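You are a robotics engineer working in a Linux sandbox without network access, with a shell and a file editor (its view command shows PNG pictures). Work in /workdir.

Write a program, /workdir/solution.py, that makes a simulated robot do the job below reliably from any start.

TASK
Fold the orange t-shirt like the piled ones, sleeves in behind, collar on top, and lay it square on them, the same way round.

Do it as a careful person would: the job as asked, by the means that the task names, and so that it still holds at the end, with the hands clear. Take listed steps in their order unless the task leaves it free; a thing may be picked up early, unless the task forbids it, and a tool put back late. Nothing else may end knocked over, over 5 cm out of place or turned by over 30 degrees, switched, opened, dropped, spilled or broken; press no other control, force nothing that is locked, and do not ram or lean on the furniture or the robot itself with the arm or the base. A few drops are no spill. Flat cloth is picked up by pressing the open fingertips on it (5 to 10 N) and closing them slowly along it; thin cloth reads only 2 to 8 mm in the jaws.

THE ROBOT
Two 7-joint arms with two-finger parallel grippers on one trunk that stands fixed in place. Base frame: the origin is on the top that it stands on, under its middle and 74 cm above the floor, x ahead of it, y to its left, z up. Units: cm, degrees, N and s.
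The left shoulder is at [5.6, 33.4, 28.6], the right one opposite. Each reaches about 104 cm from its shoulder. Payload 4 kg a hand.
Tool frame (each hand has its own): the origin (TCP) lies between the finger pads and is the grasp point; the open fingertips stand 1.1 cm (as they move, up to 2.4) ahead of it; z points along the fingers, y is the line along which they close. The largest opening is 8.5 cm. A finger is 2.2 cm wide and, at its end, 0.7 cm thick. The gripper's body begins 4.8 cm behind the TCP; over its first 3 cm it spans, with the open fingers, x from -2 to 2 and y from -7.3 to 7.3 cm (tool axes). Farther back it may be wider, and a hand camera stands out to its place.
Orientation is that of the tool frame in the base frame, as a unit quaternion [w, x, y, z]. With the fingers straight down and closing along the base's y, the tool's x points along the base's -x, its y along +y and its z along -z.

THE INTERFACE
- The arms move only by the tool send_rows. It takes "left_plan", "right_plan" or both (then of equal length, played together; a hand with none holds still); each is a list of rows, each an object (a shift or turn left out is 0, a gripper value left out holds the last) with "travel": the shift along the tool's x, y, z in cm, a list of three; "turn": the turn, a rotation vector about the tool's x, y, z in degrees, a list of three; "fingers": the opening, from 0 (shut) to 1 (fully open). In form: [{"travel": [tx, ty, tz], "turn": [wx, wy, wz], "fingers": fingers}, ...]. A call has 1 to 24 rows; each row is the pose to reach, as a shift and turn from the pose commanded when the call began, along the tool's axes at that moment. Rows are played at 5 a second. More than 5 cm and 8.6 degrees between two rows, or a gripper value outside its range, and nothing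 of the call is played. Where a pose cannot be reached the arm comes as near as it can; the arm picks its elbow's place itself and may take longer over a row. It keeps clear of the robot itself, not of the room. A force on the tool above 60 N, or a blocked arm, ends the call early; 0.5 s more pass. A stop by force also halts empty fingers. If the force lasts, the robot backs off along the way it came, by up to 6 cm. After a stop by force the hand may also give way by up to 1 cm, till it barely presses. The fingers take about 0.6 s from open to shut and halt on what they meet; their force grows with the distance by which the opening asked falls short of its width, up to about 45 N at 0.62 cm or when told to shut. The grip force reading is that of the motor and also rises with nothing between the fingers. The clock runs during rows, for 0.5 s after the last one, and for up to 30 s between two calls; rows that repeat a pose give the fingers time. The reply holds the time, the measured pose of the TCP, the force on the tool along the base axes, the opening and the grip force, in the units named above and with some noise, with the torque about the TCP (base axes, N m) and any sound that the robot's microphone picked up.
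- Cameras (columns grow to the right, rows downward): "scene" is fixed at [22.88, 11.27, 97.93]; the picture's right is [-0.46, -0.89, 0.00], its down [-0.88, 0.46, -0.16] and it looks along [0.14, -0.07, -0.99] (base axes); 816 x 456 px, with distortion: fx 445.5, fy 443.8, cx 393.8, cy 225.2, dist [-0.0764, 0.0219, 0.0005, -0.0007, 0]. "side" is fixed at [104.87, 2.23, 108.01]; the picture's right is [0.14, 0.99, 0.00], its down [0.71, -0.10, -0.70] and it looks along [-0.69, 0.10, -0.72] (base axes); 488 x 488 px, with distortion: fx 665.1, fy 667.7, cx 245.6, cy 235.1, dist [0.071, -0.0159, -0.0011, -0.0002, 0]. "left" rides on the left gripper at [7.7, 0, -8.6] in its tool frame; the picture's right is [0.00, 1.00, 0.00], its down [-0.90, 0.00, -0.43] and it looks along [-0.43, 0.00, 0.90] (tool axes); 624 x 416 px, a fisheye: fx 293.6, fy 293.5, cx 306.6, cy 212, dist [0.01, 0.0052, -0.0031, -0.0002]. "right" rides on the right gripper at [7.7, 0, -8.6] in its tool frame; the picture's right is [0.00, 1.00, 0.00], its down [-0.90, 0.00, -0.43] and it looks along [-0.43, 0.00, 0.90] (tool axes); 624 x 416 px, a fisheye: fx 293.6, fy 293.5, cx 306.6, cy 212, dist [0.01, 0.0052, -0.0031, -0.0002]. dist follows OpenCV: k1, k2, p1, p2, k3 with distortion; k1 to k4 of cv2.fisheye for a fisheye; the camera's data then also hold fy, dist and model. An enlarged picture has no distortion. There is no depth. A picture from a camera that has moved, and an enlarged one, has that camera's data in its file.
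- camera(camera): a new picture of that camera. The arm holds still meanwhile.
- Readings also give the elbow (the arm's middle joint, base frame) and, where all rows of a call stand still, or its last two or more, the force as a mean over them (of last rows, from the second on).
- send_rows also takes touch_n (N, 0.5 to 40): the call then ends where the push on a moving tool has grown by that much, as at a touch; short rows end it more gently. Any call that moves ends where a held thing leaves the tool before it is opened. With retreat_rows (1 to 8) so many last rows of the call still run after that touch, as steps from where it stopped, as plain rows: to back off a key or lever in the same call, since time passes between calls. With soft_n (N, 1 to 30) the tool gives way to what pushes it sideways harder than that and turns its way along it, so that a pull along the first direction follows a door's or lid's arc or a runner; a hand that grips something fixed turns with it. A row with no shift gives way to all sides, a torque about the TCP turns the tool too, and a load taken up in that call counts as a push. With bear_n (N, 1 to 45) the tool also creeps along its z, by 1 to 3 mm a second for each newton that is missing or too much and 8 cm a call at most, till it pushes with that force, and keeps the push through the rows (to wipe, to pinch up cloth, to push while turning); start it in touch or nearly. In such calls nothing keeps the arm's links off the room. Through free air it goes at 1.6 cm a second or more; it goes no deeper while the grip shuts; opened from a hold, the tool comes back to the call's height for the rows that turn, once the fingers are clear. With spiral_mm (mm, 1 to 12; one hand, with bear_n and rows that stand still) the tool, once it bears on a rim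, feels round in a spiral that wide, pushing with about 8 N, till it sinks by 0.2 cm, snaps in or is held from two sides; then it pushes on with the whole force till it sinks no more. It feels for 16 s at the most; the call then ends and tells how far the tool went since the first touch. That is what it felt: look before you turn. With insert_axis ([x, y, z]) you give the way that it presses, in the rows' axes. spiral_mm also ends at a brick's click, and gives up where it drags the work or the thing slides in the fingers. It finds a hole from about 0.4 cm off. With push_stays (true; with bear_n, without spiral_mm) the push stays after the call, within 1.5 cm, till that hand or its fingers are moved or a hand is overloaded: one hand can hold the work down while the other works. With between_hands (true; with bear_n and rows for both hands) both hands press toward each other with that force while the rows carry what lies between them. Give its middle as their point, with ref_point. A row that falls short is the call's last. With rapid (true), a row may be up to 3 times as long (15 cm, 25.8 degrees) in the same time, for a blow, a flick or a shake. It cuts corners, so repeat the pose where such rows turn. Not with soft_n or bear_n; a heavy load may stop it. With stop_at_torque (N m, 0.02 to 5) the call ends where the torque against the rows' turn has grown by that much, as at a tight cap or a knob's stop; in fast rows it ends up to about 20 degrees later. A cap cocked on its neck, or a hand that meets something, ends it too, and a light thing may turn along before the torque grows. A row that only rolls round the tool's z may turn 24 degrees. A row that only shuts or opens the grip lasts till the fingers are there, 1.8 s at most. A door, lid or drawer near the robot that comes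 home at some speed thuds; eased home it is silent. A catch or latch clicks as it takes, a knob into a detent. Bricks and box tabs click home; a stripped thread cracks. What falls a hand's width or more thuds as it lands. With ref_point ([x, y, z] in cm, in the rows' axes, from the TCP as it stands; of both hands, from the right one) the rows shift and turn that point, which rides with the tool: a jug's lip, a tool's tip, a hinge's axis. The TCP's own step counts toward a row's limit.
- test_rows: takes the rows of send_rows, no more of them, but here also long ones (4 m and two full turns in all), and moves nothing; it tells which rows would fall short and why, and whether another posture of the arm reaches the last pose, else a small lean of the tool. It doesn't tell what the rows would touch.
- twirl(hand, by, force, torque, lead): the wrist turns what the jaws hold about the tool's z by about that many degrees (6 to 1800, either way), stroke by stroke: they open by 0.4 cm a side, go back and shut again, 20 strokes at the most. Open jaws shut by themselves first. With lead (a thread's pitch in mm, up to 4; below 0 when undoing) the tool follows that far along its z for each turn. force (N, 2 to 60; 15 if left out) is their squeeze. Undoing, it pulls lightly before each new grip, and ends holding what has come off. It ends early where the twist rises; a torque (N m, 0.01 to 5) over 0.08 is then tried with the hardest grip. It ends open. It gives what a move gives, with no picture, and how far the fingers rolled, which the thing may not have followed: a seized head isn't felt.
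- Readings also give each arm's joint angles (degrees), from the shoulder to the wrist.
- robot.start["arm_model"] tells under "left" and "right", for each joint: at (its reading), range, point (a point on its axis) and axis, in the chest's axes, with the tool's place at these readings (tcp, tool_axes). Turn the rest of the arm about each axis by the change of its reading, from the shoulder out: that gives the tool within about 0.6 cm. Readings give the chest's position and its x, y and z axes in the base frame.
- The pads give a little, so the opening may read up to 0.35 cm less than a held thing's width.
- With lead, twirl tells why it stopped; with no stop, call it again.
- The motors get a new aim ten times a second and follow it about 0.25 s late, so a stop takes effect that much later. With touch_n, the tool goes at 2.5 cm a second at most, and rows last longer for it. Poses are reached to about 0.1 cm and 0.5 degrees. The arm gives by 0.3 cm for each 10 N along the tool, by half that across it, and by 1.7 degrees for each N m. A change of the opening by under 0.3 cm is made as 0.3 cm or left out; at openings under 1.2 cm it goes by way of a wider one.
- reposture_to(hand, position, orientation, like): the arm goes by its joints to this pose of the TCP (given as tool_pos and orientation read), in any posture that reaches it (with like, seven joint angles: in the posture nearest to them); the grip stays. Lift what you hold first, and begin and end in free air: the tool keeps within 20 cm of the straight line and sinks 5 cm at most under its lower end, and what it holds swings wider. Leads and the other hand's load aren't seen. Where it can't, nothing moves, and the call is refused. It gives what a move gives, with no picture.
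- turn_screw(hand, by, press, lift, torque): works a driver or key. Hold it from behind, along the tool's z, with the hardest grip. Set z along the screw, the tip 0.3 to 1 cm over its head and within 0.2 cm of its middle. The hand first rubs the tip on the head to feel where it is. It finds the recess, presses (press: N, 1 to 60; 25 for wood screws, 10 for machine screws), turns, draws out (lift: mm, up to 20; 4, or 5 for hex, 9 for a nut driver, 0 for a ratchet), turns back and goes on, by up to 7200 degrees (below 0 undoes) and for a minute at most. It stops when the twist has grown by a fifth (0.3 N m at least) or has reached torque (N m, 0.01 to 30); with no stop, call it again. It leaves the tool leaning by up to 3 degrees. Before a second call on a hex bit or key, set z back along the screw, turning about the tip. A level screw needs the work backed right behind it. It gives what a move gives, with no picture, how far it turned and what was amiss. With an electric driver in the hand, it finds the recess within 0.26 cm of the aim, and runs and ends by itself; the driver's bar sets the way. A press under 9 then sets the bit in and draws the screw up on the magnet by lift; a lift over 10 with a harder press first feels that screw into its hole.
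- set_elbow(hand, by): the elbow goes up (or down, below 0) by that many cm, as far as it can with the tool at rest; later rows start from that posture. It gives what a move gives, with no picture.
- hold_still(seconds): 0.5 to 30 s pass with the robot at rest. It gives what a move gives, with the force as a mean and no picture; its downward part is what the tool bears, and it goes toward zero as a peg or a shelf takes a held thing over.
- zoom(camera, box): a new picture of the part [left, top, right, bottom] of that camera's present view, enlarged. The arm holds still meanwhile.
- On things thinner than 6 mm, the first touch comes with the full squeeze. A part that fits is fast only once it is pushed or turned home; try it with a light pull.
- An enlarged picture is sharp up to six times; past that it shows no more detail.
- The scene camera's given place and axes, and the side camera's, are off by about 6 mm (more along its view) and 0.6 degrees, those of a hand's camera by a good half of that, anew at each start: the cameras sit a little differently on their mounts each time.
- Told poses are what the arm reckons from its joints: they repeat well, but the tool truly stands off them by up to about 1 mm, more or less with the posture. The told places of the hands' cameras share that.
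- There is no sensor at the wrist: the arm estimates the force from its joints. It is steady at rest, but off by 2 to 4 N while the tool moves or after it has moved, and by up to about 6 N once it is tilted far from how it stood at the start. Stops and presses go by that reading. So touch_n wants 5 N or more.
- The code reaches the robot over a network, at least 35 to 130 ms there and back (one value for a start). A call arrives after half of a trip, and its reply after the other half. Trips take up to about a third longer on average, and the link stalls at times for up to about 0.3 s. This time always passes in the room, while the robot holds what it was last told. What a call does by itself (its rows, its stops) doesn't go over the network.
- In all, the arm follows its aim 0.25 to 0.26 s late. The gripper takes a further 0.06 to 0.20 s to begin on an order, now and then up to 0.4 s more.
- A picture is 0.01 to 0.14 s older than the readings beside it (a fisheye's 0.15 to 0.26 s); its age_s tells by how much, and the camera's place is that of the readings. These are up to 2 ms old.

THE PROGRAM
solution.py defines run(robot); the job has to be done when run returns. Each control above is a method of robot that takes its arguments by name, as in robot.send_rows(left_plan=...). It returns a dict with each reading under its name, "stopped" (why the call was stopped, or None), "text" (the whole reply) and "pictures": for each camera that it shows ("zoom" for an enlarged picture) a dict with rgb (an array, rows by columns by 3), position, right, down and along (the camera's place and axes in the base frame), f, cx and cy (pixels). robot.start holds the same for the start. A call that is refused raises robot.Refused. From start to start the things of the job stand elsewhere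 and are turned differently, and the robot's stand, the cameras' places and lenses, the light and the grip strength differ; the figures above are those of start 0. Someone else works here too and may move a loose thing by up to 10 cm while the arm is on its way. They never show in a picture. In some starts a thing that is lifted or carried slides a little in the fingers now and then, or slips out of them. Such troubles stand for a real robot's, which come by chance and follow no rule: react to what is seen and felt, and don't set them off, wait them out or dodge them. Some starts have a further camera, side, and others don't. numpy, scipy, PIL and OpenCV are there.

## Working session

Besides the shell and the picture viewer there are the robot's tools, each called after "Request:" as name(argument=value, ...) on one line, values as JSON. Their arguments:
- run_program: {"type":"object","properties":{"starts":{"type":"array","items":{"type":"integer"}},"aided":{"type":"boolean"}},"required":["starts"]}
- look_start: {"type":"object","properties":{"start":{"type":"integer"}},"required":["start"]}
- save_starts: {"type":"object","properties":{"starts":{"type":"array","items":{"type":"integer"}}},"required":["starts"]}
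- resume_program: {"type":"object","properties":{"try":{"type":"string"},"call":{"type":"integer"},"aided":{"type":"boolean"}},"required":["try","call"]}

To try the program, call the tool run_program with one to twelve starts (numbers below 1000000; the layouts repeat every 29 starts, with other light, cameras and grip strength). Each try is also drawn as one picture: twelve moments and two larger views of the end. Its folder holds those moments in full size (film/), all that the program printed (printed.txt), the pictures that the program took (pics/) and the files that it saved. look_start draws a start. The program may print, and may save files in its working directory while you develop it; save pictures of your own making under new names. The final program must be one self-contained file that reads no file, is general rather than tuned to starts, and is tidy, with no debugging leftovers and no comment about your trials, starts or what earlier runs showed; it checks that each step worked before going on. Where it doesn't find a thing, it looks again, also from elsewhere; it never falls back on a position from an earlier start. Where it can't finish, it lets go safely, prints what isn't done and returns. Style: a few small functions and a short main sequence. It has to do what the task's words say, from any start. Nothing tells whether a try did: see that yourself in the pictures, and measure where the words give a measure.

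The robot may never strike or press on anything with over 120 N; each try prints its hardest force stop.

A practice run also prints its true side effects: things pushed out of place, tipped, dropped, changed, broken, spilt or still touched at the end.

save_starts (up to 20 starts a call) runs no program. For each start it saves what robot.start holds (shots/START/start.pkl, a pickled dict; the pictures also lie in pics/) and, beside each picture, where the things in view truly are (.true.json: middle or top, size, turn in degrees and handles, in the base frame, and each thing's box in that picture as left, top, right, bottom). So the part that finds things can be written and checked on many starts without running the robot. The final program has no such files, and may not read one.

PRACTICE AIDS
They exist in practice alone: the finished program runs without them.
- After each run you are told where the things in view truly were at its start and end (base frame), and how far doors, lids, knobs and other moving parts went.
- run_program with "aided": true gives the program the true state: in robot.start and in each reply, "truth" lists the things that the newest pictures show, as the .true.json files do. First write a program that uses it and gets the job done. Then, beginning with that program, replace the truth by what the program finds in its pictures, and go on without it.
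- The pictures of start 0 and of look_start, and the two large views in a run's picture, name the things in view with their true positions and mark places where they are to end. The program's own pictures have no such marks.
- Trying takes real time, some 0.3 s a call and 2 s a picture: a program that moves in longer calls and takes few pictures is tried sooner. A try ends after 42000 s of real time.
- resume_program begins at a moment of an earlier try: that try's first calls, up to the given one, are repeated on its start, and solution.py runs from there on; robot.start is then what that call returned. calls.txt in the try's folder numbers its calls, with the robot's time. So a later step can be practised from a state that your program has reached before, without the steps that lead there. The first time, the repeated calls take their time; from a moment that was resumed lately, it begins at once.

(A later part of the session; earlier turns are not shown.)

View /workdir/tmp/b.png

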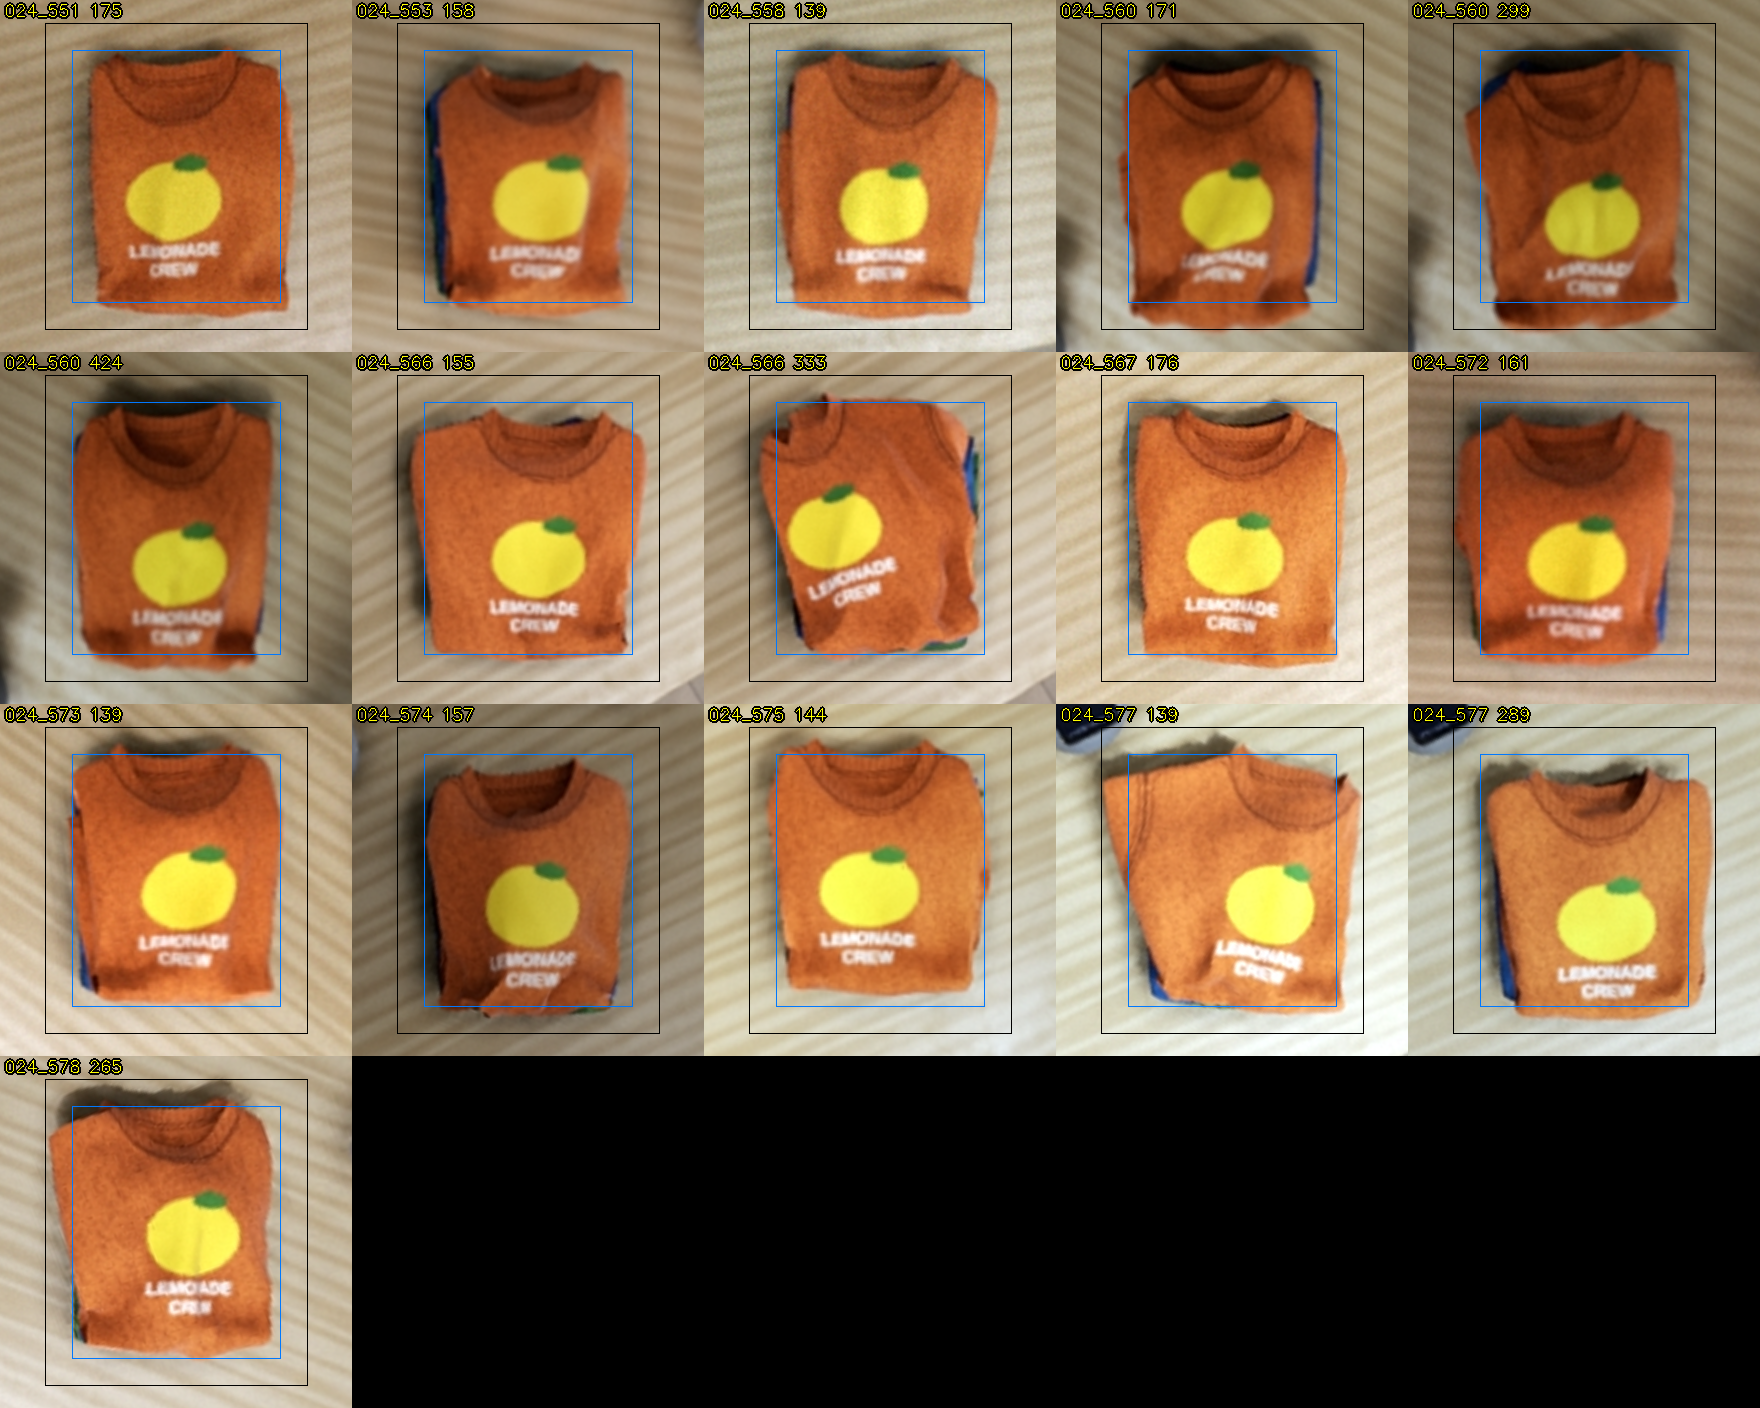

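```bash
cd /workdir; cat src/a_base.py src/b_see.py
```

```text
"""Fold the orange t-shirt like the piled ones and lay it square on them.

Places on the table are complex numbers (x + iy, cm) and directions are unit complex numbers.
A tool pose is [x, y, z, yaw, lean x, lean y]: the fingers point down but for the lean, and
yaw is the bearing of the hand's camera.
"""
import contextlib
import itertools
from collections import namedtuple

import cv2
import numpy as np
from scipy import ndimage
from scipy.spatial import cKDTree
from scipy.spatial.transform import Rotation


class Setback(Exception):
    """A step did not come out as it should."""


class Impasse(Exception):
    """The job cannot be finished."""


def heading(degrees):
    return np.exp(1j * np.radians(degrees))


def bearing(direction):
    return np.degrees(np.angle(direction))


def unit(vector):
    return vector / (np.abs(vector) + 1e-9)


def wrap(degrees):
    return (degrees + 180) % 360 - 180


def over(value):
    return np.maximum(value, 0)


def cheapest(results):
    return min(results, key=lambda result: result[0])


def xy(places):
    return np.stack([np.real(places), np.imag(places)], -1)


def trace(corners, step=0.5):
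    """Evenly spaced points along a line through the corners."""
    corners = np.asarray(corners, complex)
    along = np.r_[0, np.cumsum(np.abs(np.diff(corners)))]
    return np.interp(np.arange(step / 2, along[-1], step), along, corners)


class Frame(namedtuple("Frame", "origin ahead")):
    """A place and a direction on the table; local points are ahead + i * leftward."""

    def world(self, local):
        return self.origin + self.ahead * local

    def local(self, world):
        return (world - self.origin) / self.ahead


# ---------------------------------------------------------------- seeing

CELL = 0.25
MAP_CORNER = -20 - 90j
MAP = MAP_CORNER + CELL * (np.arange(480)[:, None] + 1j * np.arange(720))


def lookup(layer, places):
    """The values of a map layer at these places."""
    cells = np.rint(xy(np.asarray(places) - MAP_CORNER) / CELL).astype(int)
    return layer[np.clip(cells[..., 0], 0, MAP.shape[0] - 1), np.clip(cells[..., 1], 0, MAP.shape[1] - 1)]


def disc(radius):
    size = 2 * round(radius / CELL) + 1
    return cv2.getStructuringElement(cv2.MORPH_ELLIPSE, (size, size))


def morph(mask, operation, radius):
    return cv2.morphologyEx(mask.astype(np.uint8), operation, disc(radius)) > 0


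def depth_in(mask):
    """How far each cell lies inside the mask, in cm; below 0 outside."""
    inside, outside = (cv2.distanceTransform(m.astype(np.uint8), cv2.DIST_L2, 5) for m in (mask, ~mask))
    return CELL * np.clip(inside - outside - np.where(mask, 0.5, -0.5), -400, 400)


def largest(mask):
    labels, count = ndimage.label(mask)
    return labels == 1 + np.argmax(np.bincount(labels.ravel())[1:]) if count else mask


def area(mask):
    return mask.sum() * CELL ** 2


def outline(mask):
    """The points round a mask, anticlockwise."""
    ring = max(cv2.findContours(mask.astype(np.uint8), cv2.RETR_EXTERNAL, cv2.CHAIN_APPROX_NONE)[0], key=len)
    return trace(MAP[ring[:, 0, 1], ring[:, 0, 0]], CELL)


def from_above(picture, height):
    """A hand camera's picture redrawn on the map, for things at that height; black where unseen."""
    rays = np.dstack([MAP.real, MAP.imag, np.full(MAP.shape, height)]) - picture["position"]
    right, down, along = (rays @ np.asarray(picture[axis]) for axis in ("right", "down", "along"))
    off_axis = np.hypot(right, down) + 1e-9
    angle = np.arctan2(off_axis, along)
    scale = angle * np.polyval([*picture["dist"][3::-1], 1], angle ** 2) / off_axis
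    columns = np.where(angle < 1.05, right * scale * picture["f"] + picture["cx"], -9)
    rows = down * scale * picture["fy"] + picture["cy"]
    return cv2.remap(picture["rgb"], columns.astype(np.float32), rows.astype(np.float32), cv2.INTER_LINEAR)


def tints(image, blur):
    """Redness, yellowness and brightness of each cell."""
    smooth = cv2.GaussianBlur(image.astype(np.float32), (0, 0), blur / CELL)
    red, green, blue = np.log(smooth + 6).transpose(2, 0, 1)
    return red - green, green - blue, smooth.max(2)


View = namedtuple("View", "shirt printed blue seen image")


def read_view(picture, height=0.4):
    """Masks of the orange shirt, its yellow print, the blue pile and all that the picture shows."""
    image = from_above(picture, height)
    redness, yellowness, brightness = tints(image, 0.2)
    seen = morph(brightness > 28, cv2.MORPH_OPEN, 0.5)
    bare = seen & (np.abs(redness - 0.2) < 0.3)
    bare_red, bare_yellow = (np.median(tint[bare]) if bare.any() else 0.2 for tint in (redness, yellowness))
    orange = seen & (redness > bare_red + 0.26)
    if area(orange) > 50:
        orange &= redness > (bare_red + np.percentile(redness[orange], 30)) / 2 - 0.03
    printed = morph(seen & ~orange & (yellowness > bare_yellow + 0.45), cv2.MORPH_OPEN, 0.5)
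    printed &= morph(orange, cv2.MORPH_DILATE, 3)
    shirt = morph(morph(orange | printed, cv2.MORPH_CLOSE, 0.5), cv2.MORPH_OPEN, 0.5)
    shirt = ndimage.binary_fill_holes(largest(shirt))
    blue = largest(morph(seen & (redness + yellowness < bare_red + bare_yellow - 0.65), cv2.MORPH_OPEN, 0.5))
    return View(shirt, printed & shirt, ndimage.binary_fill_holes(blue), seen, image)


def grain_of(image):
    """The run of the stripes at each cell, as a doubled angle; long where they are all parallel."""
    shade = np.log(image[..., 1].astype(np.float32) + 6)
    slope_x, slope_y = np.gradient(cv2.GaussianBlur(shade, (0, 0), 1) - cv2.GaussianBlur(shade, (0, 0), 4))
    return ndimage.gaussian_filter(unit((slope_x + 1j * slope_y) ** 2), 1.5 / CELL)


def woodiness(picture):
    """How much each cell looks like the top before the robot (-2 to 2, 0 if unknown), and its grain."""
    image, view = from_above(picture, 0), read_view(picture)
    redness, yellowness, brightness = tints(image, 0.7)
    cloth = morph(view.shirt | view.blue, cv2.MORPH_DILATE, 4)
    known = morph(view.seen & (brightness > 55), cv2.MORPH_ERODE, 2.5) & ~cloth
    sample = known & (np.abs(MAP - 20) < 25)
    hue, grain = yellowness - 1.7 * redness, grain_of(image)
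    run = unit((grain * np.abs(grain) ** 6)[sample].sum())
    score = np.clip((hue - np.percentile(hue[sample], 60)) / 0.03 + 1.2, -1, 1)
    score += np.clip(((grain / run).real - 0.45) / 0.25, -1, 1)
    return np.where(cloth, 1, score * known), run


def find_table(pictures):
    """The bare table top: the rectangle that holds the most wood, less what stands on it."""
    scores, runs = zip(*map(woodiness, pictures))
    wood, places = ((np.sum(scores, 0) - 0.3) * (MAP.real > 10))[::2, ::2].ravel(), MAP[::2, ::2].ravel()
    best = -np.inf
    for across in np.sqrt(unit(sum(runs))) * heading(np.arange(-2, 2.1)):
        ways = across * 1j ** np.arange(4)
        reach = (places / ways[:, None]).real
        least = (FOOTINGS / ways[:, None]).real.max(1) + 4
        edges = least + 20
        for side in [*range(4)] * 2:
            within = np.delete(reach < edges[:, None], side, 0).all(0) & (reach[side] > least[side])
            gain = np.cumsum(np.bincount((2 * (reach[side, within] - least[side])).astype(int), wood[within], 1))
            edges[side] = least[side] + (1 + np.argmax(gain)) / 2
        total = wood[(reach < edges[:, None]).all(0)].sum()
        if total > best:
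            best, top = total, ((MAP / ways[:, None, None]).real < edges[:, None, None]).all(0)
    foreign = ndimage.gaussian_filter(np.max(scores, 0), 2 / CELL) < 0.2
    foreign = morph(foreign & top & (MAP.real > 20), cv2.MORPH_OPEN, 4)
    return top, morph(foreign, cv2.MORPH_DILATE, 4)


Box = namedtuple("Box", "frame length width")
PILE_TOP = 4.2


def find_pile(view):
    """The top shirt of the pile, its frame pointing to the collar, and whether it is in full view."""
    middle, size, angle = cv2.minAreaRect(xy(outline(view.blue)).astype(np.float32))
    width, length = sorted(size)
    frame = Frame(complex(*middle), heading(angle + 90 * (size[1] > size[0])))
    local = frame.local(MAP[view.blue])
    central = local.real[np.abs(local.imag) < 2]
    if central.max() + central.min() > 0:
        frame = Frame(frame.origin, -frame.ahead)
    hidden = morph(view.blue, cv2.MORPH_DILATE, 1.5) & view.shirt
    return Box(frame, length, width), area(view.blue) > 0.85 * length * width and area(hidden) < 9


# The flat shirt from the middle between its neck points: toward the collar + i * across.
NECK, SHOULDER, CUFF, ARMPIT, HEM = 5.35j, -4.2 + 14j, -12.7 + 24.3j, -17.4 + 15.3j, -41.5 + 15.3j
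NECKLINE = [np.conj(NECK), -1.4 - 2.6j, -1.7, -1.4 + 2.6j, NECK]
UPPER_EDGE = [[-2 - 9.5j, *NECKLINE, SHOULDER, CUFF, -18.6 + 20.3j, ARMPIT]]
YOKE = [[-2.7 - 11j, *NECKLINE, -2.7 + 11j]]
COLLAR = [[-0.7 - 6.4j, -5.1j, -0.9 - 3j, -1.25, -0.9 + 3j, 5.1j, -0.7 + 6.4j]]
SKIRT = [[HEM + 17, HEM, np.conj(HEM), np.conj(HEM) + 17]]


def mirrored(edges):
    return [np.conj(edge[::-1]) for edge in edges]


def frames_round(frame, shift, turn, shifts=5, turns=5):
    steps = np.linspace(-shift, shift, shifts)
    x, y, angle = (grid.reshape(-1, 1) for grid in np.meshgrid(steps, steps, np.linspace(-turn, turn, turns)))
    return Frame(frame.origin + x + 1j * y, frame.ahead * heading(angle))


def match(mask, edges, near=None, hidden=None, within=12):
    """The least misfit in cm of these anticlockwise edges on the mask's outline, and the frame in which they lie so.

    Where a map layer tells that cloth may be hidden, a miss counts for little.
    """
    lines = [trace(edge, 1.0) for edge in edges]
    inward = np.concatenate([1j * unit(np.gradient(line)) for line in lines])
    points, depth = np.concatenate(lines), depth_in(mask)
    pivot = points.mean()
    probes, wanted = np.r_[points + 0.6 * inward, points - 0.6 * inward] - pivot, np.repeat([0.6, -0.6], len(points))
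    worst = np.full(MAP.shape, 2.5) if hidden is None else np.where(hidden & (depth > -7), 0.8, 2.5)

    def best(frames, every=1):
        places = frames.world(probes[::every])
        misses = np.minimum(np.abs(lookup(depth, places) - wanted[::every]), lookup(worst, places))
        errors = np.sqrt((misses ** 2).mean(1))
        return [(errors[k], Frame(frames.origin[k, 0], frames.ahead[k, 0])) for k in np.argsort(errors)[:12]]

    if near:
        seeds = best(frames_round(Frame(near.world(pivot), near.ahead), within, 24, 25, 13), 2)[:1]
    else:
        spots = MAP[::5, ::5][depth[::5, ::5] > -3]
        origins, angles = (grid.reshape(-1, 1) for grid in np.meshgrid(spots, np.arange(0, 360, 8)))
        seeds = best(Frame(origins, heading(angles)), 3)
    for shift, turn in ((1, 4), (0.3, 1.2)):
        seeds = [best(frames_round(frame, shift, turn))[0] for _, frame in seeds]
    error, frame = cheapest(seeds)
    return error, Frame(frame.world(-pivot), frame.ahead)


def likeliest_match(mask, edges, guess, hidden=None):
    """Like match, but a fit near the guess goes before a slightly better one elsewhere."""
    near, anywhere = (match(mask, edges, frame, hidden) for frame in (guess, None))
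    return near if near[0] < anywhere[0] + 0.25 else anywhere


def find_collar(shirt, guess):
    """How unlike a collar the outline is near a guess (1 is too unlike), and the middle between its points."""
    misfit, collar = match(shirt, COLLAR, guess, within=4.5)
    return misfit / 0.6, collar.origin


def creasing(view, frame):
    """How steeply the shading of the plain cloth changes across the middle of a folded shirt, per cm."""
    redness, _, brightness = tints(view.image, 0.35)
    plain = morph(view.shirt & (redness > np.median(redness[view.shirt]) - 0.15), cv2.MORPH_ERODE, 1)
    plain &= np.abs(frame.local(MAP).real + 1.5) < 6
    slope_x, slope_y = np.gradient(np.log(brightness + 6), CELL)
    return np.sqrt((((slope_x + 1j * slope_y) / frame.ahead).imag[plain] ** 2).sum() / (plain.sum() + 1))


def corner_at(mask, tip):
    """A frame at a place on the mask's outline that points out of the mask."""
    return Frame(tip, unit(tip - MAP[mask & (np.abs(MAP - tip) < 5)].mean()))


def box_round(mask, ahead):
    """The tightest box round a mask that points roughly that way."""
    directions = ahead * heading(np.arange(-20, 20.1, 0.5))
    local = xy(outline(mask) / directions[:, None])
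    low, high = np.percentile(local, [2, 98], axis=1)
    k = np.argmin((high - low).prod(1))
    return Box(Frame(complex(*(high + low)[k] / 2) * directions[k], directions[k]), *(high - low)[k])
```

```bash
cd /workdir; cat src/c_arm.py
```

```text
# ---------------------------------------------------------------- arms

HANDS = ("left", "right")
BASE = {"left": 6 + 33j, "right": 6 - 33j}
FOOTINGS = np.array([0, *BASE.values()])
SHOULDER_HEIGHT, UPPER_ARM, FOREARM = 28.6, 42.1, 31.4
TIP, WRIST = 2.4, 33.4  # from the shut fingertips back to the TCP, and to the wrist
HAND_BALLS = np.array([[0, 0, -2, 2], [0, 2.6, -7, 2.8], [0, -2.6, -7, 2.8], [0, 0, -12.5, 4.3], [0, 0, -19, 4.6],
                       [0, 0, -26, 4.6], [0, 0, -WRIST, 5.2], [7.7, 0, -12, 2.7], [5.5, 2.5, -18.5, 3],
                       [5.5, -2.5, -18.5, 3]])
FIXED_BALLS = np.array([[0, 0, 3, 6], [2, 0, 10, 5], [-13, 0, 70, 12]] + [[-z / 4, 0, z, 3] for z in range(18, 60, 7)]
                       + [[base.real, base.imag, z, 5] for base in BASE.values() for z in (4, 12, 20, 28)])
LOW, HOVER, FARTHEST = 9, 12, 68  # heights of the fingertips, and how far ahead any part of an arm may go
LINK_RADII = [5.4, 6.5, 8, 5.2, 6, 7.5, 9]  # wider toward the elbow, which the arm places by itself
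LEANS = np.r_[0, (np.array([[10], [22], [35], [50], [68]]) * heading(np.arange(0, 360, 30))).ravel()]


def make_pose(place, height, yaw, lean=0):
    return np.stack(np.broadcast_arrays(np.real(place), np.imag(place), height, yaw, np.real(lean), np.imag(lean)), -1)


def place_of(pose):
    return pose[..., 0] + 1j * pose[..., 1]


def raised(pose, by):
    return pose + make_pose(0, by, 0)


def turned(poses):
    """The tool's rotations at these poses."""
    _, _, _, yaw, lean_x, lean_y = np.reshape(poses, (-1, 6)).T
    upright = Rotation.from_euler("xz", np.c_[np.full_like(yaw, 180), yaw], degrees=True)
    return Rotation.from_rotvec(np.c_[lean_y, -lean_x, 0 * yaw], degrees=True) * upright


def dot(a, b):
    return (a * b).sum(-1, keepdims=True)


def normed(vectors):
    return vectors / np.sqrt(dot(vectors, vectors) + 1e-9)


def gaps(balls, others):
    """The least gap between each set of balls and each other set."""
    a, b = balls.reshape(-1, 4), others.reshape(-1, 4)
    squares = dot(a[:, :3], a[:, :3]) + dot(b[:, :3], b[:, :3]).T - 2 * a[:, :3] @ b[:, :3].T
    gap = np.sqrt(over(squares)) - a[:, 3:] - b[:, 3]
    return gap.reshape(*balls.shape[:2], *others.shape[:2]).min((1, 3))


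def posture(hand, poses):
    """How awkward these poses are for the arm with its elbow up, and balls that cover the arm."""
    poses = np.reshape(poses, (-1, 6))
    axes = turned(poses).as_matrix()
    centres = poses[:, None, :3] + HAND_BALLS[:, :3] @ axes.transpose(0, 2, 1)
    shoulder, wrist = np.r_[xy(BASE[hand]), SHOULDER_HEIGHT], centres[:, 6]
    span, line = np.linalg.norm(wrist - shoulder, axis=1, keepdims=True), normed(wrist - shoulder)
    along = (UPPER_ARM ** 2 - FOREARM ** 2 + span ** 2) / (2 * span)
    upward = normed([0, 0, 1] - line * line[:, 2:])
    elbow = shoulder + along * line + np.sqrt(over(UPPER_ARM ** 2 - along ** 2)) * upward
    forearm, fingers = normed(wrist - elbow), axes[..., 2]
    hinge, outward = normed(np.cross(fingers, forearm)), place_of(wrist) - BASE[hand]
    bend = np.degrees(np.arccos(np.clip(dot(forearm, fingers)[:, 0], -1, 1)))
    roll = np.degrees(np.arccos(np.clip(dot(hinge, axes[..., 1])[:, 0], -1, 1)))
    roll = np.maximum(roll, np.abs(poses[:, 3] - bearing(outward)))
    links = np.stack([start + share * (elbow - start) for start in (wrist, shoulder + 0 * wrist)
                      for share in (0.25, 0.5, 0.75)] + [elbow], 1)
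    balls = np.concatenate([np.dstack([centres, 0 * centres[..., 0] + HAND_BALLS[:, 3]]),
                            np.dstack([links, 0 * links[..., 0] + LINK_RADII])], 1)
    room = np.minimum(gaps(balls[:, :12], FIXED_BALLS[None])[:, 0], (balls[:, 1:, 2] - balls[:, 1:, 3]).min(1))
    behind, ahead = ((BASE[hand] - place_of(elbow)) / unit(outward)).real, (balls[..., 0] + balls[..., 3]).max(1)
    excess = [29.5 - span[:, 0], span[:, 0] - 68, (bend - 102) / 3, (25 - bend) / 4, (roll - 130) / 9,
              (behind - 3) / 3, (20 - np.abs(outward)) / 3, (-3 - outward.real) / 3, 1.5 * (2.5 - room),
              ahead - FARTHEST]
    return (over(np.array(excess)) ** 2).sum(0), balls


class Course:
    """A hand's way with the leans it could take at each pose.

    For a pinch both fingertips stay level. With a roll, the hand keeps that lean along the pinched ridge.
    """

    def __init__(self, hand, way, surcharge=0, roll=None):
        low, ridge = way[:, 2:3] < LOW, heading(way[:, 3:4])
        self.leans = np.tile(LEANS, (len(way), 1)) if roll is None else ridge * (roll + 1j * np.linspace(-48, 48, 9))
        if low[0]:
            self.leans[0] = ridge[0] * (np.linspace(-42, 42, len(LEANS)) if roll is None else roll)
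        self.hand, self.poses = hand, way[:, None] + make_pose(0, 0, 0, self.leans)
        strain, balls = posture(hand, self.poses)
        self.costs = strain.reshape(self.leans.shape) + np.abs(self.leans) ** 2 / np.where(low, 900, 2400)
        self.costs += surcharge / len(way)
        if low[0]:
            self.costs[0] += posture(hand, raised(self.poses[0], HOVER))[0]
        self.balls = balls.reshape(*self.leans.shape, -1, 4)
        self.least = self.costs.min(1).sum()

    def costs_after(self, k, last):
        """The costs of the leans at a pose after that lean at the one before; the wrist keeps off the arm's base."""
        midway = place_of(self.balls[k, :, 6] + self.balls[k - 1, last, 6]) / 2 - BASE[self.hand]
        change = np.abs(self.leans[k] - self.leans[k - 1, last])
        return self.costs[k] + change ** 2 / 900 + (over(22 - np.abs(midway)) / 3) ** 2


def fit_pair(first, second, limit=np.inf):
    """The leans with which two courses stay in reach and clear of each other: the cost and the ways."""
    total, chosen = 0, []
    for k in range(len(first.poses)):
        costs = [course.costs_after(k, chosen[-1][n]) if k else course.costs[0]
                 for n, course in enumerate((first, second))]
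        for spread in (0, 6):
            a, b = (np.flatnonzero(cost <= cost.min() + spread) for cost in costs)
            clash = over(5 - gaps(first.balls[k, a], second.balls[k, b])) ** 2
            if not clash.any():
                break
        both = costs[0][a, None] + costs[1][b] + clash
        i, j = np.unravel_index(both.argmin(), both.shape)
        total += both[i, j]
        chosen.append((a[i], b[j]))
        if total > limit:
            return np.inf, None
    steps = np.arange(len(chosen))
    return total, {course.hand: course.poses[steps, pick] for course, pick in zip((first, second), zip(*chosen))}


def best_pair(pairs):
    best = np.inf, None
    for first, second in sorted(pairs, key=lambda pair: pair[0].least + pair[1].least):
        if first.least + second.least < best[0]:
            best = cheapest([best, fit_pair(first, second, best[0])])
    return best


def pinch_courses(hand, way, twists, rolls):
    """The courses of a hand for a way that begins with a pinch: either way round, and a little twisted."""
    for flip, twist, roll in itertools.product((0, 180), twists, rolls):
        course = way + make_pose(0, 0, flip + twist)
        off = course[:, 3] - bearing(place_of(course) - BASE[hand])
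        course[:, 3] -= 360 * round((off.min() + off.max()) / 720)
        yield Course(hand, course, abs(twist) / 18, roll)


def rest_pose(hand):
    outward = heading(10 * np.sign(BASE[hand].imag))
    return make_pose(BASE[hand] + 27 * outward, 44, bearing(outward))


def plan_ways(ways, twists=(0, -25, 25), rolls=(None,)):
    """Fit yaws and leans to the hands' ways: the cost, and each hand's poses. A hand with no way rests."""
    stops = len(next(iter(ways.values())))
    ways = {hand: ways.get(hand, np.tile(rest_pose(hand), (stops, 1))) for hand in HANDS}
    courses = [pinch_courses(hand, way, twists, rolls) if way[0, 2] < LOW else [Course(hand, way)]
               for hand, way in ways.items()]
    return best_pair(itertools.product(*courses))


def is_safe(ways):
    """Tell that both arms can follow these ways and stay apart."""
    (left_strain, left), (right_strain, right) = (posture(hand, ways[hand]) for hand in HANDS)
    return max(left_strain.max(), right_strain.max()) < 20 and gaps(left, right).diagonal().min() > 0


def reach_cost(hand, places):
    """A quick guess at how awkward it is to work at these places."""
    distance = np.abs(places - BASE[hand])
    excess = [(30 - distance) / 9, (20 - distance) / 3, (distance - 63) / 10, (distance - 86) / 2,
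              (19 - np.abs(places)) / 3, (12 - np.real(places)) / 4]
    return (over(np.array(excess)) ** 2).sum(0)


def pair_cost(left, right):
    """A quick guess at how awkward it is to have the hands at these places together."""
    apart = []
    for sign, hand, own, other in ((-1, "left", left, right), (1, "right", right, left)):
        seen = (other - BASE[hand]) * np.conj(unit(own - BASE[hand]))
        apart.append(np.where(seen.real < np.abs(own - BASE[hand]), sign * seen.imag, np.abs(own - other)))
    return reach_cost("left", left) + reach_cost("right", right) + (over(15 - np.minimum(*apart)) / 5) ** 2


class Rig:
    """The robot, moved by poses of the fingertips."""

    def __init__(self, robot):
        self.robot, self.state = robot, dict(robot.start)
        self.yaw, self.holding = dict.fromkeys(HANDS, 0), set()

    def call(self, control, **arguments):
        reply = getattr(self.robot, control)(**arguments)
        self.state.update(reply)
        return reply

    def time(self):
        return self.state["time_s"]

    def picture(self, hand):
        return self.call("camera", camera=hand)["pictures"][hand]

    def tool(self, hand):
        position, orientation = self.state[hand + "_tool_pos"], self.state[hand + "_orientation"]
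        return np.array(position), Rotation.from_quat(np.roll(orientation, -1))

    def pose(self, hand):
        position, rotation = self.tool(hand)
        fingers = rotation.apply([0, 0, 1])
        lean = unit(place_of(fingers)) * np.degrees(np.arccos(np.clip(-fingers[2], -1, 1)))
        yaw = -bearing(place_of((turned(make_pose(0, 0, 0, lean))[0].inv() * rotation).apply([1, 0, 0])))
        tip = position + TIP * fingers
        return make_pose(place_of(tip), tip[2], self.yaw[hand] + wrap(yaw - self.yaw[hand]), lean)

    def holds(self, hand, least=0.12):
        return least < self.state[hand + "_grip_width"] < 2.4

    def squeeze(self):
        """Ease and shut again any fingers that halted on the soft cloth short of their full force."""
        for hand in HANDS:
            if hand in self.holding and self.state[hand + "_finger_force"] < 15:
                eased = max(self.state[hand + "_grip_width"] + 0.06, 0.42)
                self.call("send_rows", **{hand + "_plan": [{"fingers": eased / 8.5}, {"fingers": 0}]})

    def settle(self, hand, pose):
        """Go to a pose by the joints, with the elbow up and the wrist bent the usual way."""
        rotation, swivel = turned(pose)[0], float(-np.sign(BASE[hand].imag) * bearing(place_of(pose) - BASE[hand]))
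        self.call("reposture_to", hand=hand, position=(pose[:3] - rotation.apply([0, 0, TIP])).tolist(),
                  orientation=np.roll(rotation.as_quat(), 1).tolist(), like=[swivel, 15, 0, 90, 0, 75, 0])
        self.yaw[hand] = pose[3]

    def unwind(self, limit=55):
        """Settle an arm whose elbow has swung out further than that or whose wrist has flipped."""
        for hand in HANDS:
            joints = self.state[hand + "_joint angles"]
            if abs(joints[2]) > limit or joints[5] < 0:
                with contextlib.suppress(self.robot.Refused):
                    self.settle(hand, self.pose(hand))

    def rows(self, hand, poses, openings):
        position, rotation = self.tool(hand)
        goals = turned(poses)
        travels = rotation.inv().apply(poses[:, :3] - goals.apply([0, 0, TIP]) - position)
        turns = (rotation.inv() * goals).as_rotvec(degrees=True)
        return [{"travel": travel.tolist(), "turn": turn.tolist(),
                 **({} if np.isnan(cm) or hand in self.holding else {"fingers": cm / 8.5})}
                for travel, turn, cm in zip(travels, turns, openings)]

    def move(self, ways, openings=np.nan, step=4.4, **options):
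        """Lead the hands through their poses together, free ones with these openings (cm); tell if they got there."""
        ways = {hand: np.vstack([self.pose(hand), way]) for hand, way in ways.items()}
        legs = np.abs(np.diff(list(ways.values()), axis=1))
        length, swing = np.linalg.norm(legs[..., :3], axis=2), np.linalg.norm(legs[..., 4:], axis=2) + legs[..., 3]
        counts = np.ceil(np.maximum(length / step, swing / 8.2).max(0) + 1e-6).astype(int)
        times = np.concatenate([k + np.arange(1, count + 1) / count for k, count in enumerate(counts)])
        openings = np.repeat(np.broadcast_to(openings, counts.shape), counts).astype(float)
        for part in np.array_split(np.arange(len(times)), np.ceil(len(times) / 24)):
            poses = {hand: np.array([np.interp(times[part], np.arange(len(way)), column) for column in way.T]).T
                     for hand, way in ways.items()}
            plans = {hand + "_plan": self.rows(hand, poses[hand], openings[part]) for hand in ways}
            stopped = self.call("send_rows", **plans, **options)["stopped"]
            self.yaw.update({hand: poses[hand][:, 3].mean() for hand in ways})
            self.yaw.update({hand: self.pose(hand)[3] for hand in ways})
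            if stopped or any(np.linalg.norm(self.pose(hand)[:3] - poses[hand][-1, :3]) > 1.5 for hand in ways):
                return False
        return True

    def glide(self, ways, openings=np.nan):
        """Like move, with the hands leaning further where reach or the other hand asks for it."""
        stops = len(next(iter(ways.values())))
        _, fitted = fit_pair(*(Course(hand, ways.get(hand, np.tile(self.pose(hand), (stops, 1)))) for hand in HANDS))
        return self.move({hand: fitted[hand] for hand in ways}, openings)

    def travel(self, goals, openings=np.nan):
        """Bring hands to new poses through free air, together or one after the other."""
        shares = np.linspace(0, 1, 7)[:, None]
        ways = {hand: self.pose(hand) + shares * (goals.get(hand, self.pose(hand)) - self.pose(hand)) for hand in HANDS}
        for hand in goals:
            ways[hand][1:-1, 2] = np.maximum(ways[hand][1:-1, 2], HOVER)
        together, early, late = np.arange(1, 7), np.minimum(np.arange(1, 13), 6), over(np.arange(-5, 7))
        timings = [(together, together)] + [(early, late), (late, early)] * (len(goals) == 2)
        _, fitted = best_pair([[Course(hand, ways[hand][timing], len(timing) / 6)
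                                for hand, timing in zip(HANDS, pair)] for pair in timings])
        if not self.move({hand: np.vstack([fitted[hand][:-1], goals[hand]]) for hand in goals}, openings):
            raise Setback("a hand did not get to its place")
```

```bash
cd /workdir; sed -n 1,360p src/d_job.py
```

```text
# ---------------------------------------------------------------- places

FOLD, TAPER = 8.4, 0.2  # a side is lifted that far from the middle: a little less at the collar, more at the hem
STRIP = 9.2  # how far from the middle that fold ends up
COLLAR_END, WAIST, HEM_END = -3.9, -22.8, -39.5  # where along its length the shirt is pinched for folding
HANGING = 4  # the stop of a route at which the cloth hangs ready to be laid
ELBOW_ROOM = 25  # how far a hand keeps from its arm's base on the way there

# Points all over the flat shirt, and over the shirt as it is trailed by one hand and laid down by two.
BODY = np.r_[NECK, -NECK, -2 + 10j, -2 - 10j,
             np.add.outer(np.linspace(SHOULDER.real, HEM.real, 6), np.linspace(-1j, 1j, 4) * HEM.imag).flat]
SLEEVES = np.array([-7 + 18j, -14 + 21j, -7 - 18j, -14 - 21j])
TRAILED = np.add.outer([-8j, 0, 8j], [-12, -22, -32, -41, -48]).ravel()
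OPENED = np.r_[trace([22j, -14 + 20j, -29 + 14j, -31, -30 - 15j, -21 - 17j, -22j], 7),
               np.add.outer([-2, -15], [-9j, 0, 9j]).flat]


class Scene:
    """The table and the pile as last seen, and the sites at which the shirt could be folded."""

    def __init__(self, pictures):
        top, self.foreign = find_table(pictures)
        self.edge, self.pile, self.pile_seen_whole, self.folding = depth_in(top), None, False, None
        self.clear = self.clearance()

    def clearance(self):
        taken = self.foreign | (np.abs(MAP[..., None] - FOOTINGS) < 6).any(2)
        return -depth_in(taken | self.on_pile(MAP))

    def on_pile(self, places, margin=0.5):
        if not self.pile:
            return np.zeros(np.shape(places), bool)
        return (np.abs(xy(self.pile.frame.local(places))) < np.array(self.pile[1:]) / 2 + margin).all(-1)

    def place_pile(self, pile):
        moved = not self.pile or abs(pile.frame.origin - self.pile.frame.origin) > 2
        self.pile = pile
        self.clear = self.clearance()
        if moved:
            self.folding = folding_sites(self)

    def note_pile(self, picture):
        """Take the pile's place from a picture; tell if it shows that, or shows the pile where it was."""
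        view = read_view(picture, PILE_TOP - 1.2)
        if area(view.blue) < 200:
            return False
        pile, whole = find_pile(view)
        if whole or not self.pile_seen_whole:
            self.place_pile(pile)
            self.pile_seen_whole = whole
        return whole or self.pile_seen_whole and self.on_pile(MAP[view.blue], 1.2).mean() > 0.95

    def note_use(self, site):
        """Make a site for folding a little dearer, so that a second attempt tends to differ; give it back."""
        sites, costs = self.folding
        costs += 3 * (np.abs(sites.origin - site.origin)[:, 0] < 4)
        return site

    def sites(self):
        """All the frames worth trying on the table, in a column."""
        spots = MAP[::10, ::10][(self.edge[::10, ::10] > 0) & (self.clear[::10, ::10] > 0)]
        spots = spots[(spots.real > 8) & (np.abs(spots) < 70)]
        return Frame(*(grid.reshape(-1, 1) for grid in np.meshgrid(spots, heading(np.arange(0, 360, 10)))))

    def brink(self, places, margin):
        """How badly each row of places lacks that margin to the table's edge."""
        return ((over(margin - lookup(self.edge, places)) / 3) ** 2).sum(-1)

    def crowding(self, places, overhang=1.0):
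        """How badly cloth at each row of places would hang over the edge or lie against something."""
        return overhang * self.brink(places, 1) + ((over(2.5 - lookup(self.clear, places)) / 2) ** 2).sum(-1)

    def aloof(self, places):
        """How far each row of places is from the best site for folding."""
        sites, costs = self.folding
        return ((np.abs(places - sites.world(WAIST)[np.argmin(costs)]) / 11) ** 2).sum(-1)

    def straying(self, places, height):
        """How badly a hand at these places would leave the free part of the table."""
        off = over(4 - lookup(self.edge, places))
        if np.ndim(height) or height >= LOW:
            return (np.minimum(off, over(np.abs(places) - 55)) / 2) ** 2
        clear = lookup(self.clear, places)
        return ((off + over(5 - clear) + 3 * over(3.5 - clear) + over(np.abs(places) - 58) / 2) / 2) ** 2

    def effort(self, left, right, height=0):
        """How awkward it is to have the hands at each row of places."""
        return (pair_cost(left, right) + self.straying(left, height) + self.straying(right, height)).sum(-1)


def promising(sites, costs, apart=9):
    """The sites with their costs, cheapest first, leaving out those much like an earlier one."""
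    while np.isfinite(costs).any():
        k = np.argmin(costs)
        site = Frame(sites.origin[k, 0], sites.ahead[k, 0])
        yield costs[k], site
        alike = (np.abs(sites.origin - site.origin) < apart) & (np.abs(sites.ahead - site.ahead) < apart / 22)
        costs = np.where(alike[:, 0], np.inf, costs)


def choose_site(sites, costs, planner, tries=4):
    """The best of a few promising sites once the ways there are planned: the cost, the site and the ways."""
    results = []
    for guess, site in itertools.islice(promising(sites, costs), tries):
        if results and guess + 1.5 > cheapest(results)[0]:
            break
        cost, ways = planner(site)
        results.append((guess + cost, site, ways))
    return cheapest(results)


def laying_stops(length, drag, spare=3):
    """Distances along a site and heights by which hanging cloth of that length is laid down on it."""
    shares = np.array([0.96, 0.72, 0.48, 0.24])
    along = np.r_[-length - drag - 2, -(length + drag) * shares, -2, 0]
    return along, np.r_[length + spare, length * shares + 0.5, 3.5, 1]


def route(hold, toward, site, stops, turn):
    """Places, angles and heights from a hold, up over the cloth that lies toward that side, to the stops at a site."""
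    along, heights = stops
    peeled, shares = hold.origin + toward * heights[0] / 4, np.array([0, 1 / 3, 2 / 3])
    places = np.r_[hold.origin, peeled + shares * (site.world(along[0]) - peeled), site.world(along)]
    angles = bearing(hold.ahead) + turn * np.r_[0, shares, np.ones(len(along))]
    return places, angles, np.r_[0, 0.7 * heights[0], heights[0] + 2.5, heights[0] + 2.5, heights]


def solo_ways(hold, site, stops, twist):
    """The two ways for one hand to carry cloth by a hold, turning it either way round."""
    turn = wrap(bearing(site.ahead / hold.ahead) + twist)
    routes = [route(hold, -hold.ahead, site, stops, turn + more) for more in (0, -360 * np.sign(turn))]
    return [make_pose(places, heights, angles) for places, angles, heights in routes]


def pair_ways(hold, toward, site, stops, left, widening=1):
    """Ways for two hands that carry cloth by the places left and -left of a hold, without crossing."""
    start, end = (wrap(bearing(frame.ahead * left / 1j)) for frame in (hold, site))
    places, angles, heights = route(hold, toward, site, stops, end - start)
    offsets = left * np.where(np.arange(len(places)) > HANGING, widening, 1) * heading(angles)
    for base, offset in zip(BASE.values(), (offsets, -offsets)):
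        from_base = (places + offset - base)[1:HANGING]
        places[1:HANGING] += over(ELBOW_ROOM - np.abs(from_base)) * unit(from_base)
    return {hand: make_pose(places + offset, heights, angles + 90) for hand, offset in zip(HANDS, (offsets, -offsets))}


def carrying_cost(scene, sites, stops, left):
    along, heights = (values[[0, 2, 3, 4]] for values in stops)
    return (0.7 * scene.effort(sites.world(along + left), sites.world(along - left), heights)
            + scene.effort(sites.world(left), sites.world(-left)))


def tucking_cost(scene, sites):
    """How awkward it would be to tuck in the sides of a shirt that lies at these sites."""
    collars, hems = (sites.world(end + FOLD * np.array([1j, -1j])) for end in (COLLAR_END, HEM_END))
    return np.minimum(scene.effort(collars, hems), scene.effort(hems, collars))


def lying_cost(scene, sites):
    return scene.crowding(sites.world(BODY)) + scene.crowding(sites.world(SLEEVES), 0.2)


def folding_cost(scene, site):
    """How awkward it would be to fold a shirt that lies at a site, and to pile it."""
    piling, _ = plan_piling(scene.pile.frame, Frame(site.world(WAIST), site.ahead))
    return piling + tucking_cost(scene, site)


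def folding_sites(scene):
    """A column of good sites to fold the shirt at, and their costs."""
    sites, left = scene.sites(), 7j * np.sign(scene.pile.frame.ahead.real)
    guesses = tucking_cost(scene, sites) + lying_cost(scene, sites)
    guesses += scene.effort(sites.world(WAIST + left), sites.world(WAIST - left))
    shortlist = [site for _, site in itertools.islice(promising(sites, guesses, 5), 80)]
    sites = Frame(*np.transpose(shortlist)[..., None])
    return sites, lying_cost(scene, sites) + [folding_cost(scene, site) for site in shortlist]


# ---------------------------------------------------------------- looking

SURVEY = (43 + 26j, 43 - 26j)


def look_pose(hand, place, height=46):
    outward = unit(place - BASE[hand])
    distance = np.clip(abs(place - BASE[hand]), 20, 60)
    lean = np.clip(distance - 27, 0, 12)
    return make_pose(BASE[hand] + (distance + 7 - lean) * outward, height, bearing(outward), lean * outward)


def look_at(rig, place):
    """A picture of a place from the nearer hand, with the other one out of the way."""
    hand, other = sorted(HANDS, key=lambda hand: abs(place - BASE[hand]))
    rig.travel({hand: look_pose(hand, place), other: rest_pose(other)}, 8.5)
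    rig.unwind(33)
    return rig.picture(hand)


def survey(rig):
    """Raise both hands and take stock of the table: the scene, and roughly where the shirt lies."""
    for hand, place in zip(HANDS, SURVEY):
        rig.settle(hand, look_pose(hand, place, 48))
    pictures = [rig.picture(hand) for hand in HANDS]
    views, scene = [read_view(picture) for picture in pictures], Scene(pictures)
    shirt, blue = max((view.shirt for view in views), key=area), max((view.blue for view in views), key=area)
    look_for_pile(rig, scene, MAP[blue].mean() if blue.any() else 30)
    if not scene.pile:
        raise Impasse("the pile is nowhere to be seen")
    return scene, Frame(21 + (MAP[shirt].mean() if shirt.any() else 30), 1)


def look_for_pile(rig, scene, guess):
    """Look at the pile from one place after another; tell if its place is then certain."""
    return any(scene.note_pile(look_at(rig, place)) for place in (guess, guess + 8j, guess - 8j, *SURVEY))


def look_for_shirt(rig, guess, height=0.4):
    """A view of the whole shirt, looked for at a guess first."""
    for place in (guess, *SURVEY, 25, 20 + 55j, 20 - 55j) * 2:
        for looks_left in (2, 1, 0):
            view = read_view(look_at(rig, place), height)
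            if area(view.shirt) < 100:
                break
            middle, cut_off = MAP[view.shirt].mean(), area(morph(view.shirt, cv2.MORPH_DILATE, 1) & ~view.seen)
            if not looks_left or cut_off < 4 or cut_off < 15 and abs(middle - place) < 6:
                return view
            place = middle
    raise Impasse("the shirt is nowhere to be seen")


# ---------------------------------------------------------------- handling

# The fingers are set on the cloth with an opening and a force, and may sink further as they close.
Pinch = namedtuple("Pinch", "gape press sink")
LIGHT, FIRM, DEEP = Pinch(3, 6, 0), Pinch(3.5, 6, 0.2), Pinch(6, 10, 0)  # for a heap, a flat shirt and a folded one
RUB = 0.34 * np.array([1, -0.5, 0.5, -0.5, 0.5])


def pinch(rig, scene, ways, shirt, kind, outward=0):
    """Take hold where the low ways begin; after a miss or a thin catch, more firmly and further into the cloth.

    If it is told which way is outward, the finger on the inner side stays put, so the cloth does too.
    """
    grips = {hand: way[0] for hand, way in ways.items() if way[0, 2] < LOW}
    axes = {hand: heading(grip[3] + 90) for hand, grip in grips.items()}
    shifts = {hand: make_pose(axis * (outward / axis).real * kind.gape / 2, 0, 0) for hand, axis in axes.items()}
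    for extra, least_catch in ((0, 0.18), (1.5, 0.18), (3, 0.12)):
        landings = {hand: landing(scene, shirt, grip, extra) + shifts[hand]
                    for hand, grip in grips.items() if hand not in rig.holding}
        firmness = Pinch(min(kind.gape + extra, DEEP.gape), min(kind.press + extra, DEEP.press), kind.sink)
        if extra:
            rig.move({hand: raised(rig.pose(hand), np.array([0, 3])) for hand in landings}, firmness.gape)
        else:
            hover_over(rig, shirt, ways, landings, firmness.gape)
        press_and_close(rig, landings, shifts, firmness)
        rig.holding.update(hand for hand in landings if rig.holds(hand, least_catch))
        if len(rig.holding) == len(grips):
            return
    rig.holding.update(grips)
    raise Setback("the fingers caught no cloth")


def landing(scene, shirt, grip, further_in):
    """The pose in which the open fingertips are about to touch the cloth at a grip."""
    shift = further_in * unit(MAP[shirt].mean() - place_of(grip))
    floor = PILE_TOP * scene.on_pile(place_of(grip) + shift, 1)
    return grip + make_pose(shift, floor + 1.1 * np.sin(np.radians(np.hypot(*grip[4:]))), 0)


def hover_over(rig, shirt, ways, landings, gape):
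    """Bring the hands over their landings, and see that the shirt still lies there."""
    rig.travel({hand: raised(landings[hand], HOVER) if hand in landings else ways[hand][0] for hand in ways}, gape)
    rig.unwind()
    for hand, pose in landings.items():
        view = read_view(rig.picture(hand), pose[2] + 0.4)
        near = view.seen & (np.abs(MAP - place_of(pose)) < 7)
        if area(near & (view.shirt != shirt)) > 0.25 * area(near):
            raise Setback("the shirt has been moved")


def press_and_close(rig, landings, shifts, kind):
    """Set the open fingertips on the cloth and close them slowly along it, rubbing a little."""
    rig.move({hand: [raised(pose, 2)] for hand, pose in landings.items()})
    for hand, pose in landings.items():
        rig.move({hand: [raised(pose, -pose[2] - 1)]}, touch_n=kind.press)
    shares = np.array([0.2, 0.4, 0.6, 0.85, 0.85])[:, None]
    ways = {hand: rig.pose(hand) - shares * shifts[hand] + make_pose(RUB * heading(pose[3]), -kind.sink, 0)
            for hand, pose in landings.items()}
    rig.move(ways, np.r_[np.linspace(kind.gape, 1.3, 4)[1:], 0, 0])


def check_held(rig):
    if not all(map(rig.holds, rig.holding)):
        raise Setback("the shirt has slipped from the fingers")


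def carry(rig, ways, first=1, last=None, step=4.4):
    """Lead the hands through that part of their ways with the cloth held; if held up, settle the arms and go on."""
    for _ in range(2):
        rest = {hand: way[first:last] for hand, way in ways.items()}
        arrived = rig.move(rest, step=step)
        check_held(rig)
        if arrived:
            return
        rig.unwind(15)
        first += np.argmin(sum(np.linalg.norm((rest[hand] - rig.pose(hand))[:, :3], axis=1) for hand in rest))
    raise Setback("a hand was held up")


def hang(rig, ways):
    carry(rig, ways, 1, HANGING + 1)
    rig.unwind(60)


def let_go(rig, onward=0, opening=2.5):
    """Open the hands, stroke the pinched edge flat along that way, and lift them."""
    poses = {hand: rig.pose(hand) for hand in rig.holding}
    rig.holding.clear()
    stroke = make_pose(np.array([0, 0.5, 1, 1]) * onward, [0, 0.2, 0.8, HOVER], 0)
    rig.glide({hand: pose + stroke for hand, pose in poses.items()}, opening)


def put_down(rig, scene):
    """Lower cloth that still hangs in the air, by one hand, on the freest part of the table."""
    carriers = [hand for hand in HANDS if hand in rig.holding and rig.holds(hand) and rig.pose(hand)[2] > 18]
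    for hand in carriers[:1]:
        costs = (over(15 - np.minimum(scene.edge - 3, scene.clear)) + reach_cost(hand, MAP)
                 + scene.aloof(MAP[..., None]))
        free = MAP.flat[np.argmin(costs)]
        _, ways = plan_ways({hand: make_pose(free, [50, 30, LOW], bearing(free - BASE[hand]))})
        rig.glide({each: make_pose(place_of(rig.pose(each)), [45], rig.pose(each)[3]) for each in rig.holding})
        rig.holding = {hand}
        rig.travel({each: way[0] for each, way in ways.items()}, 2.5)
        carry(rig, ways)


@contextlib.contextmanager
def recovering(rig, scene):
    """Try something; after a setback, say so and get the hands free."""
    try:
        yield
    except (Setback, rig.robot.Refused) as setback:
        print("Setback:", setback)
        with contextlib.suppress(Setback, rig.robot.Refused):
            put_down(rig, scene)
        if rig.holding:
            let_go(rig)


# ---------------------------------------------------------------- spreading

NEAR_INSET, FAR_INSET = 2, 5  # how far inside its ends the trailed shirt is held
TWISTS = (50, -40, 140)  # how far the hanging shirt is turned before it is trailed, round by round
Grip = namedtuple("Grip", "along across inset")  # where two hands hold the flat shirt, and how far inside its edge
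BY_HEM, BY_SHOULDERS, BY_NECK = Grip(-39.2, 13.3, 3), Grip(-6.7, 12.5, 3), Grip(-2.7, 5.8, 2.5)


def outermost(scene, shirt, score):
    """The frame at the point of the outline with the best score, among those that fingers can be set on."""
```

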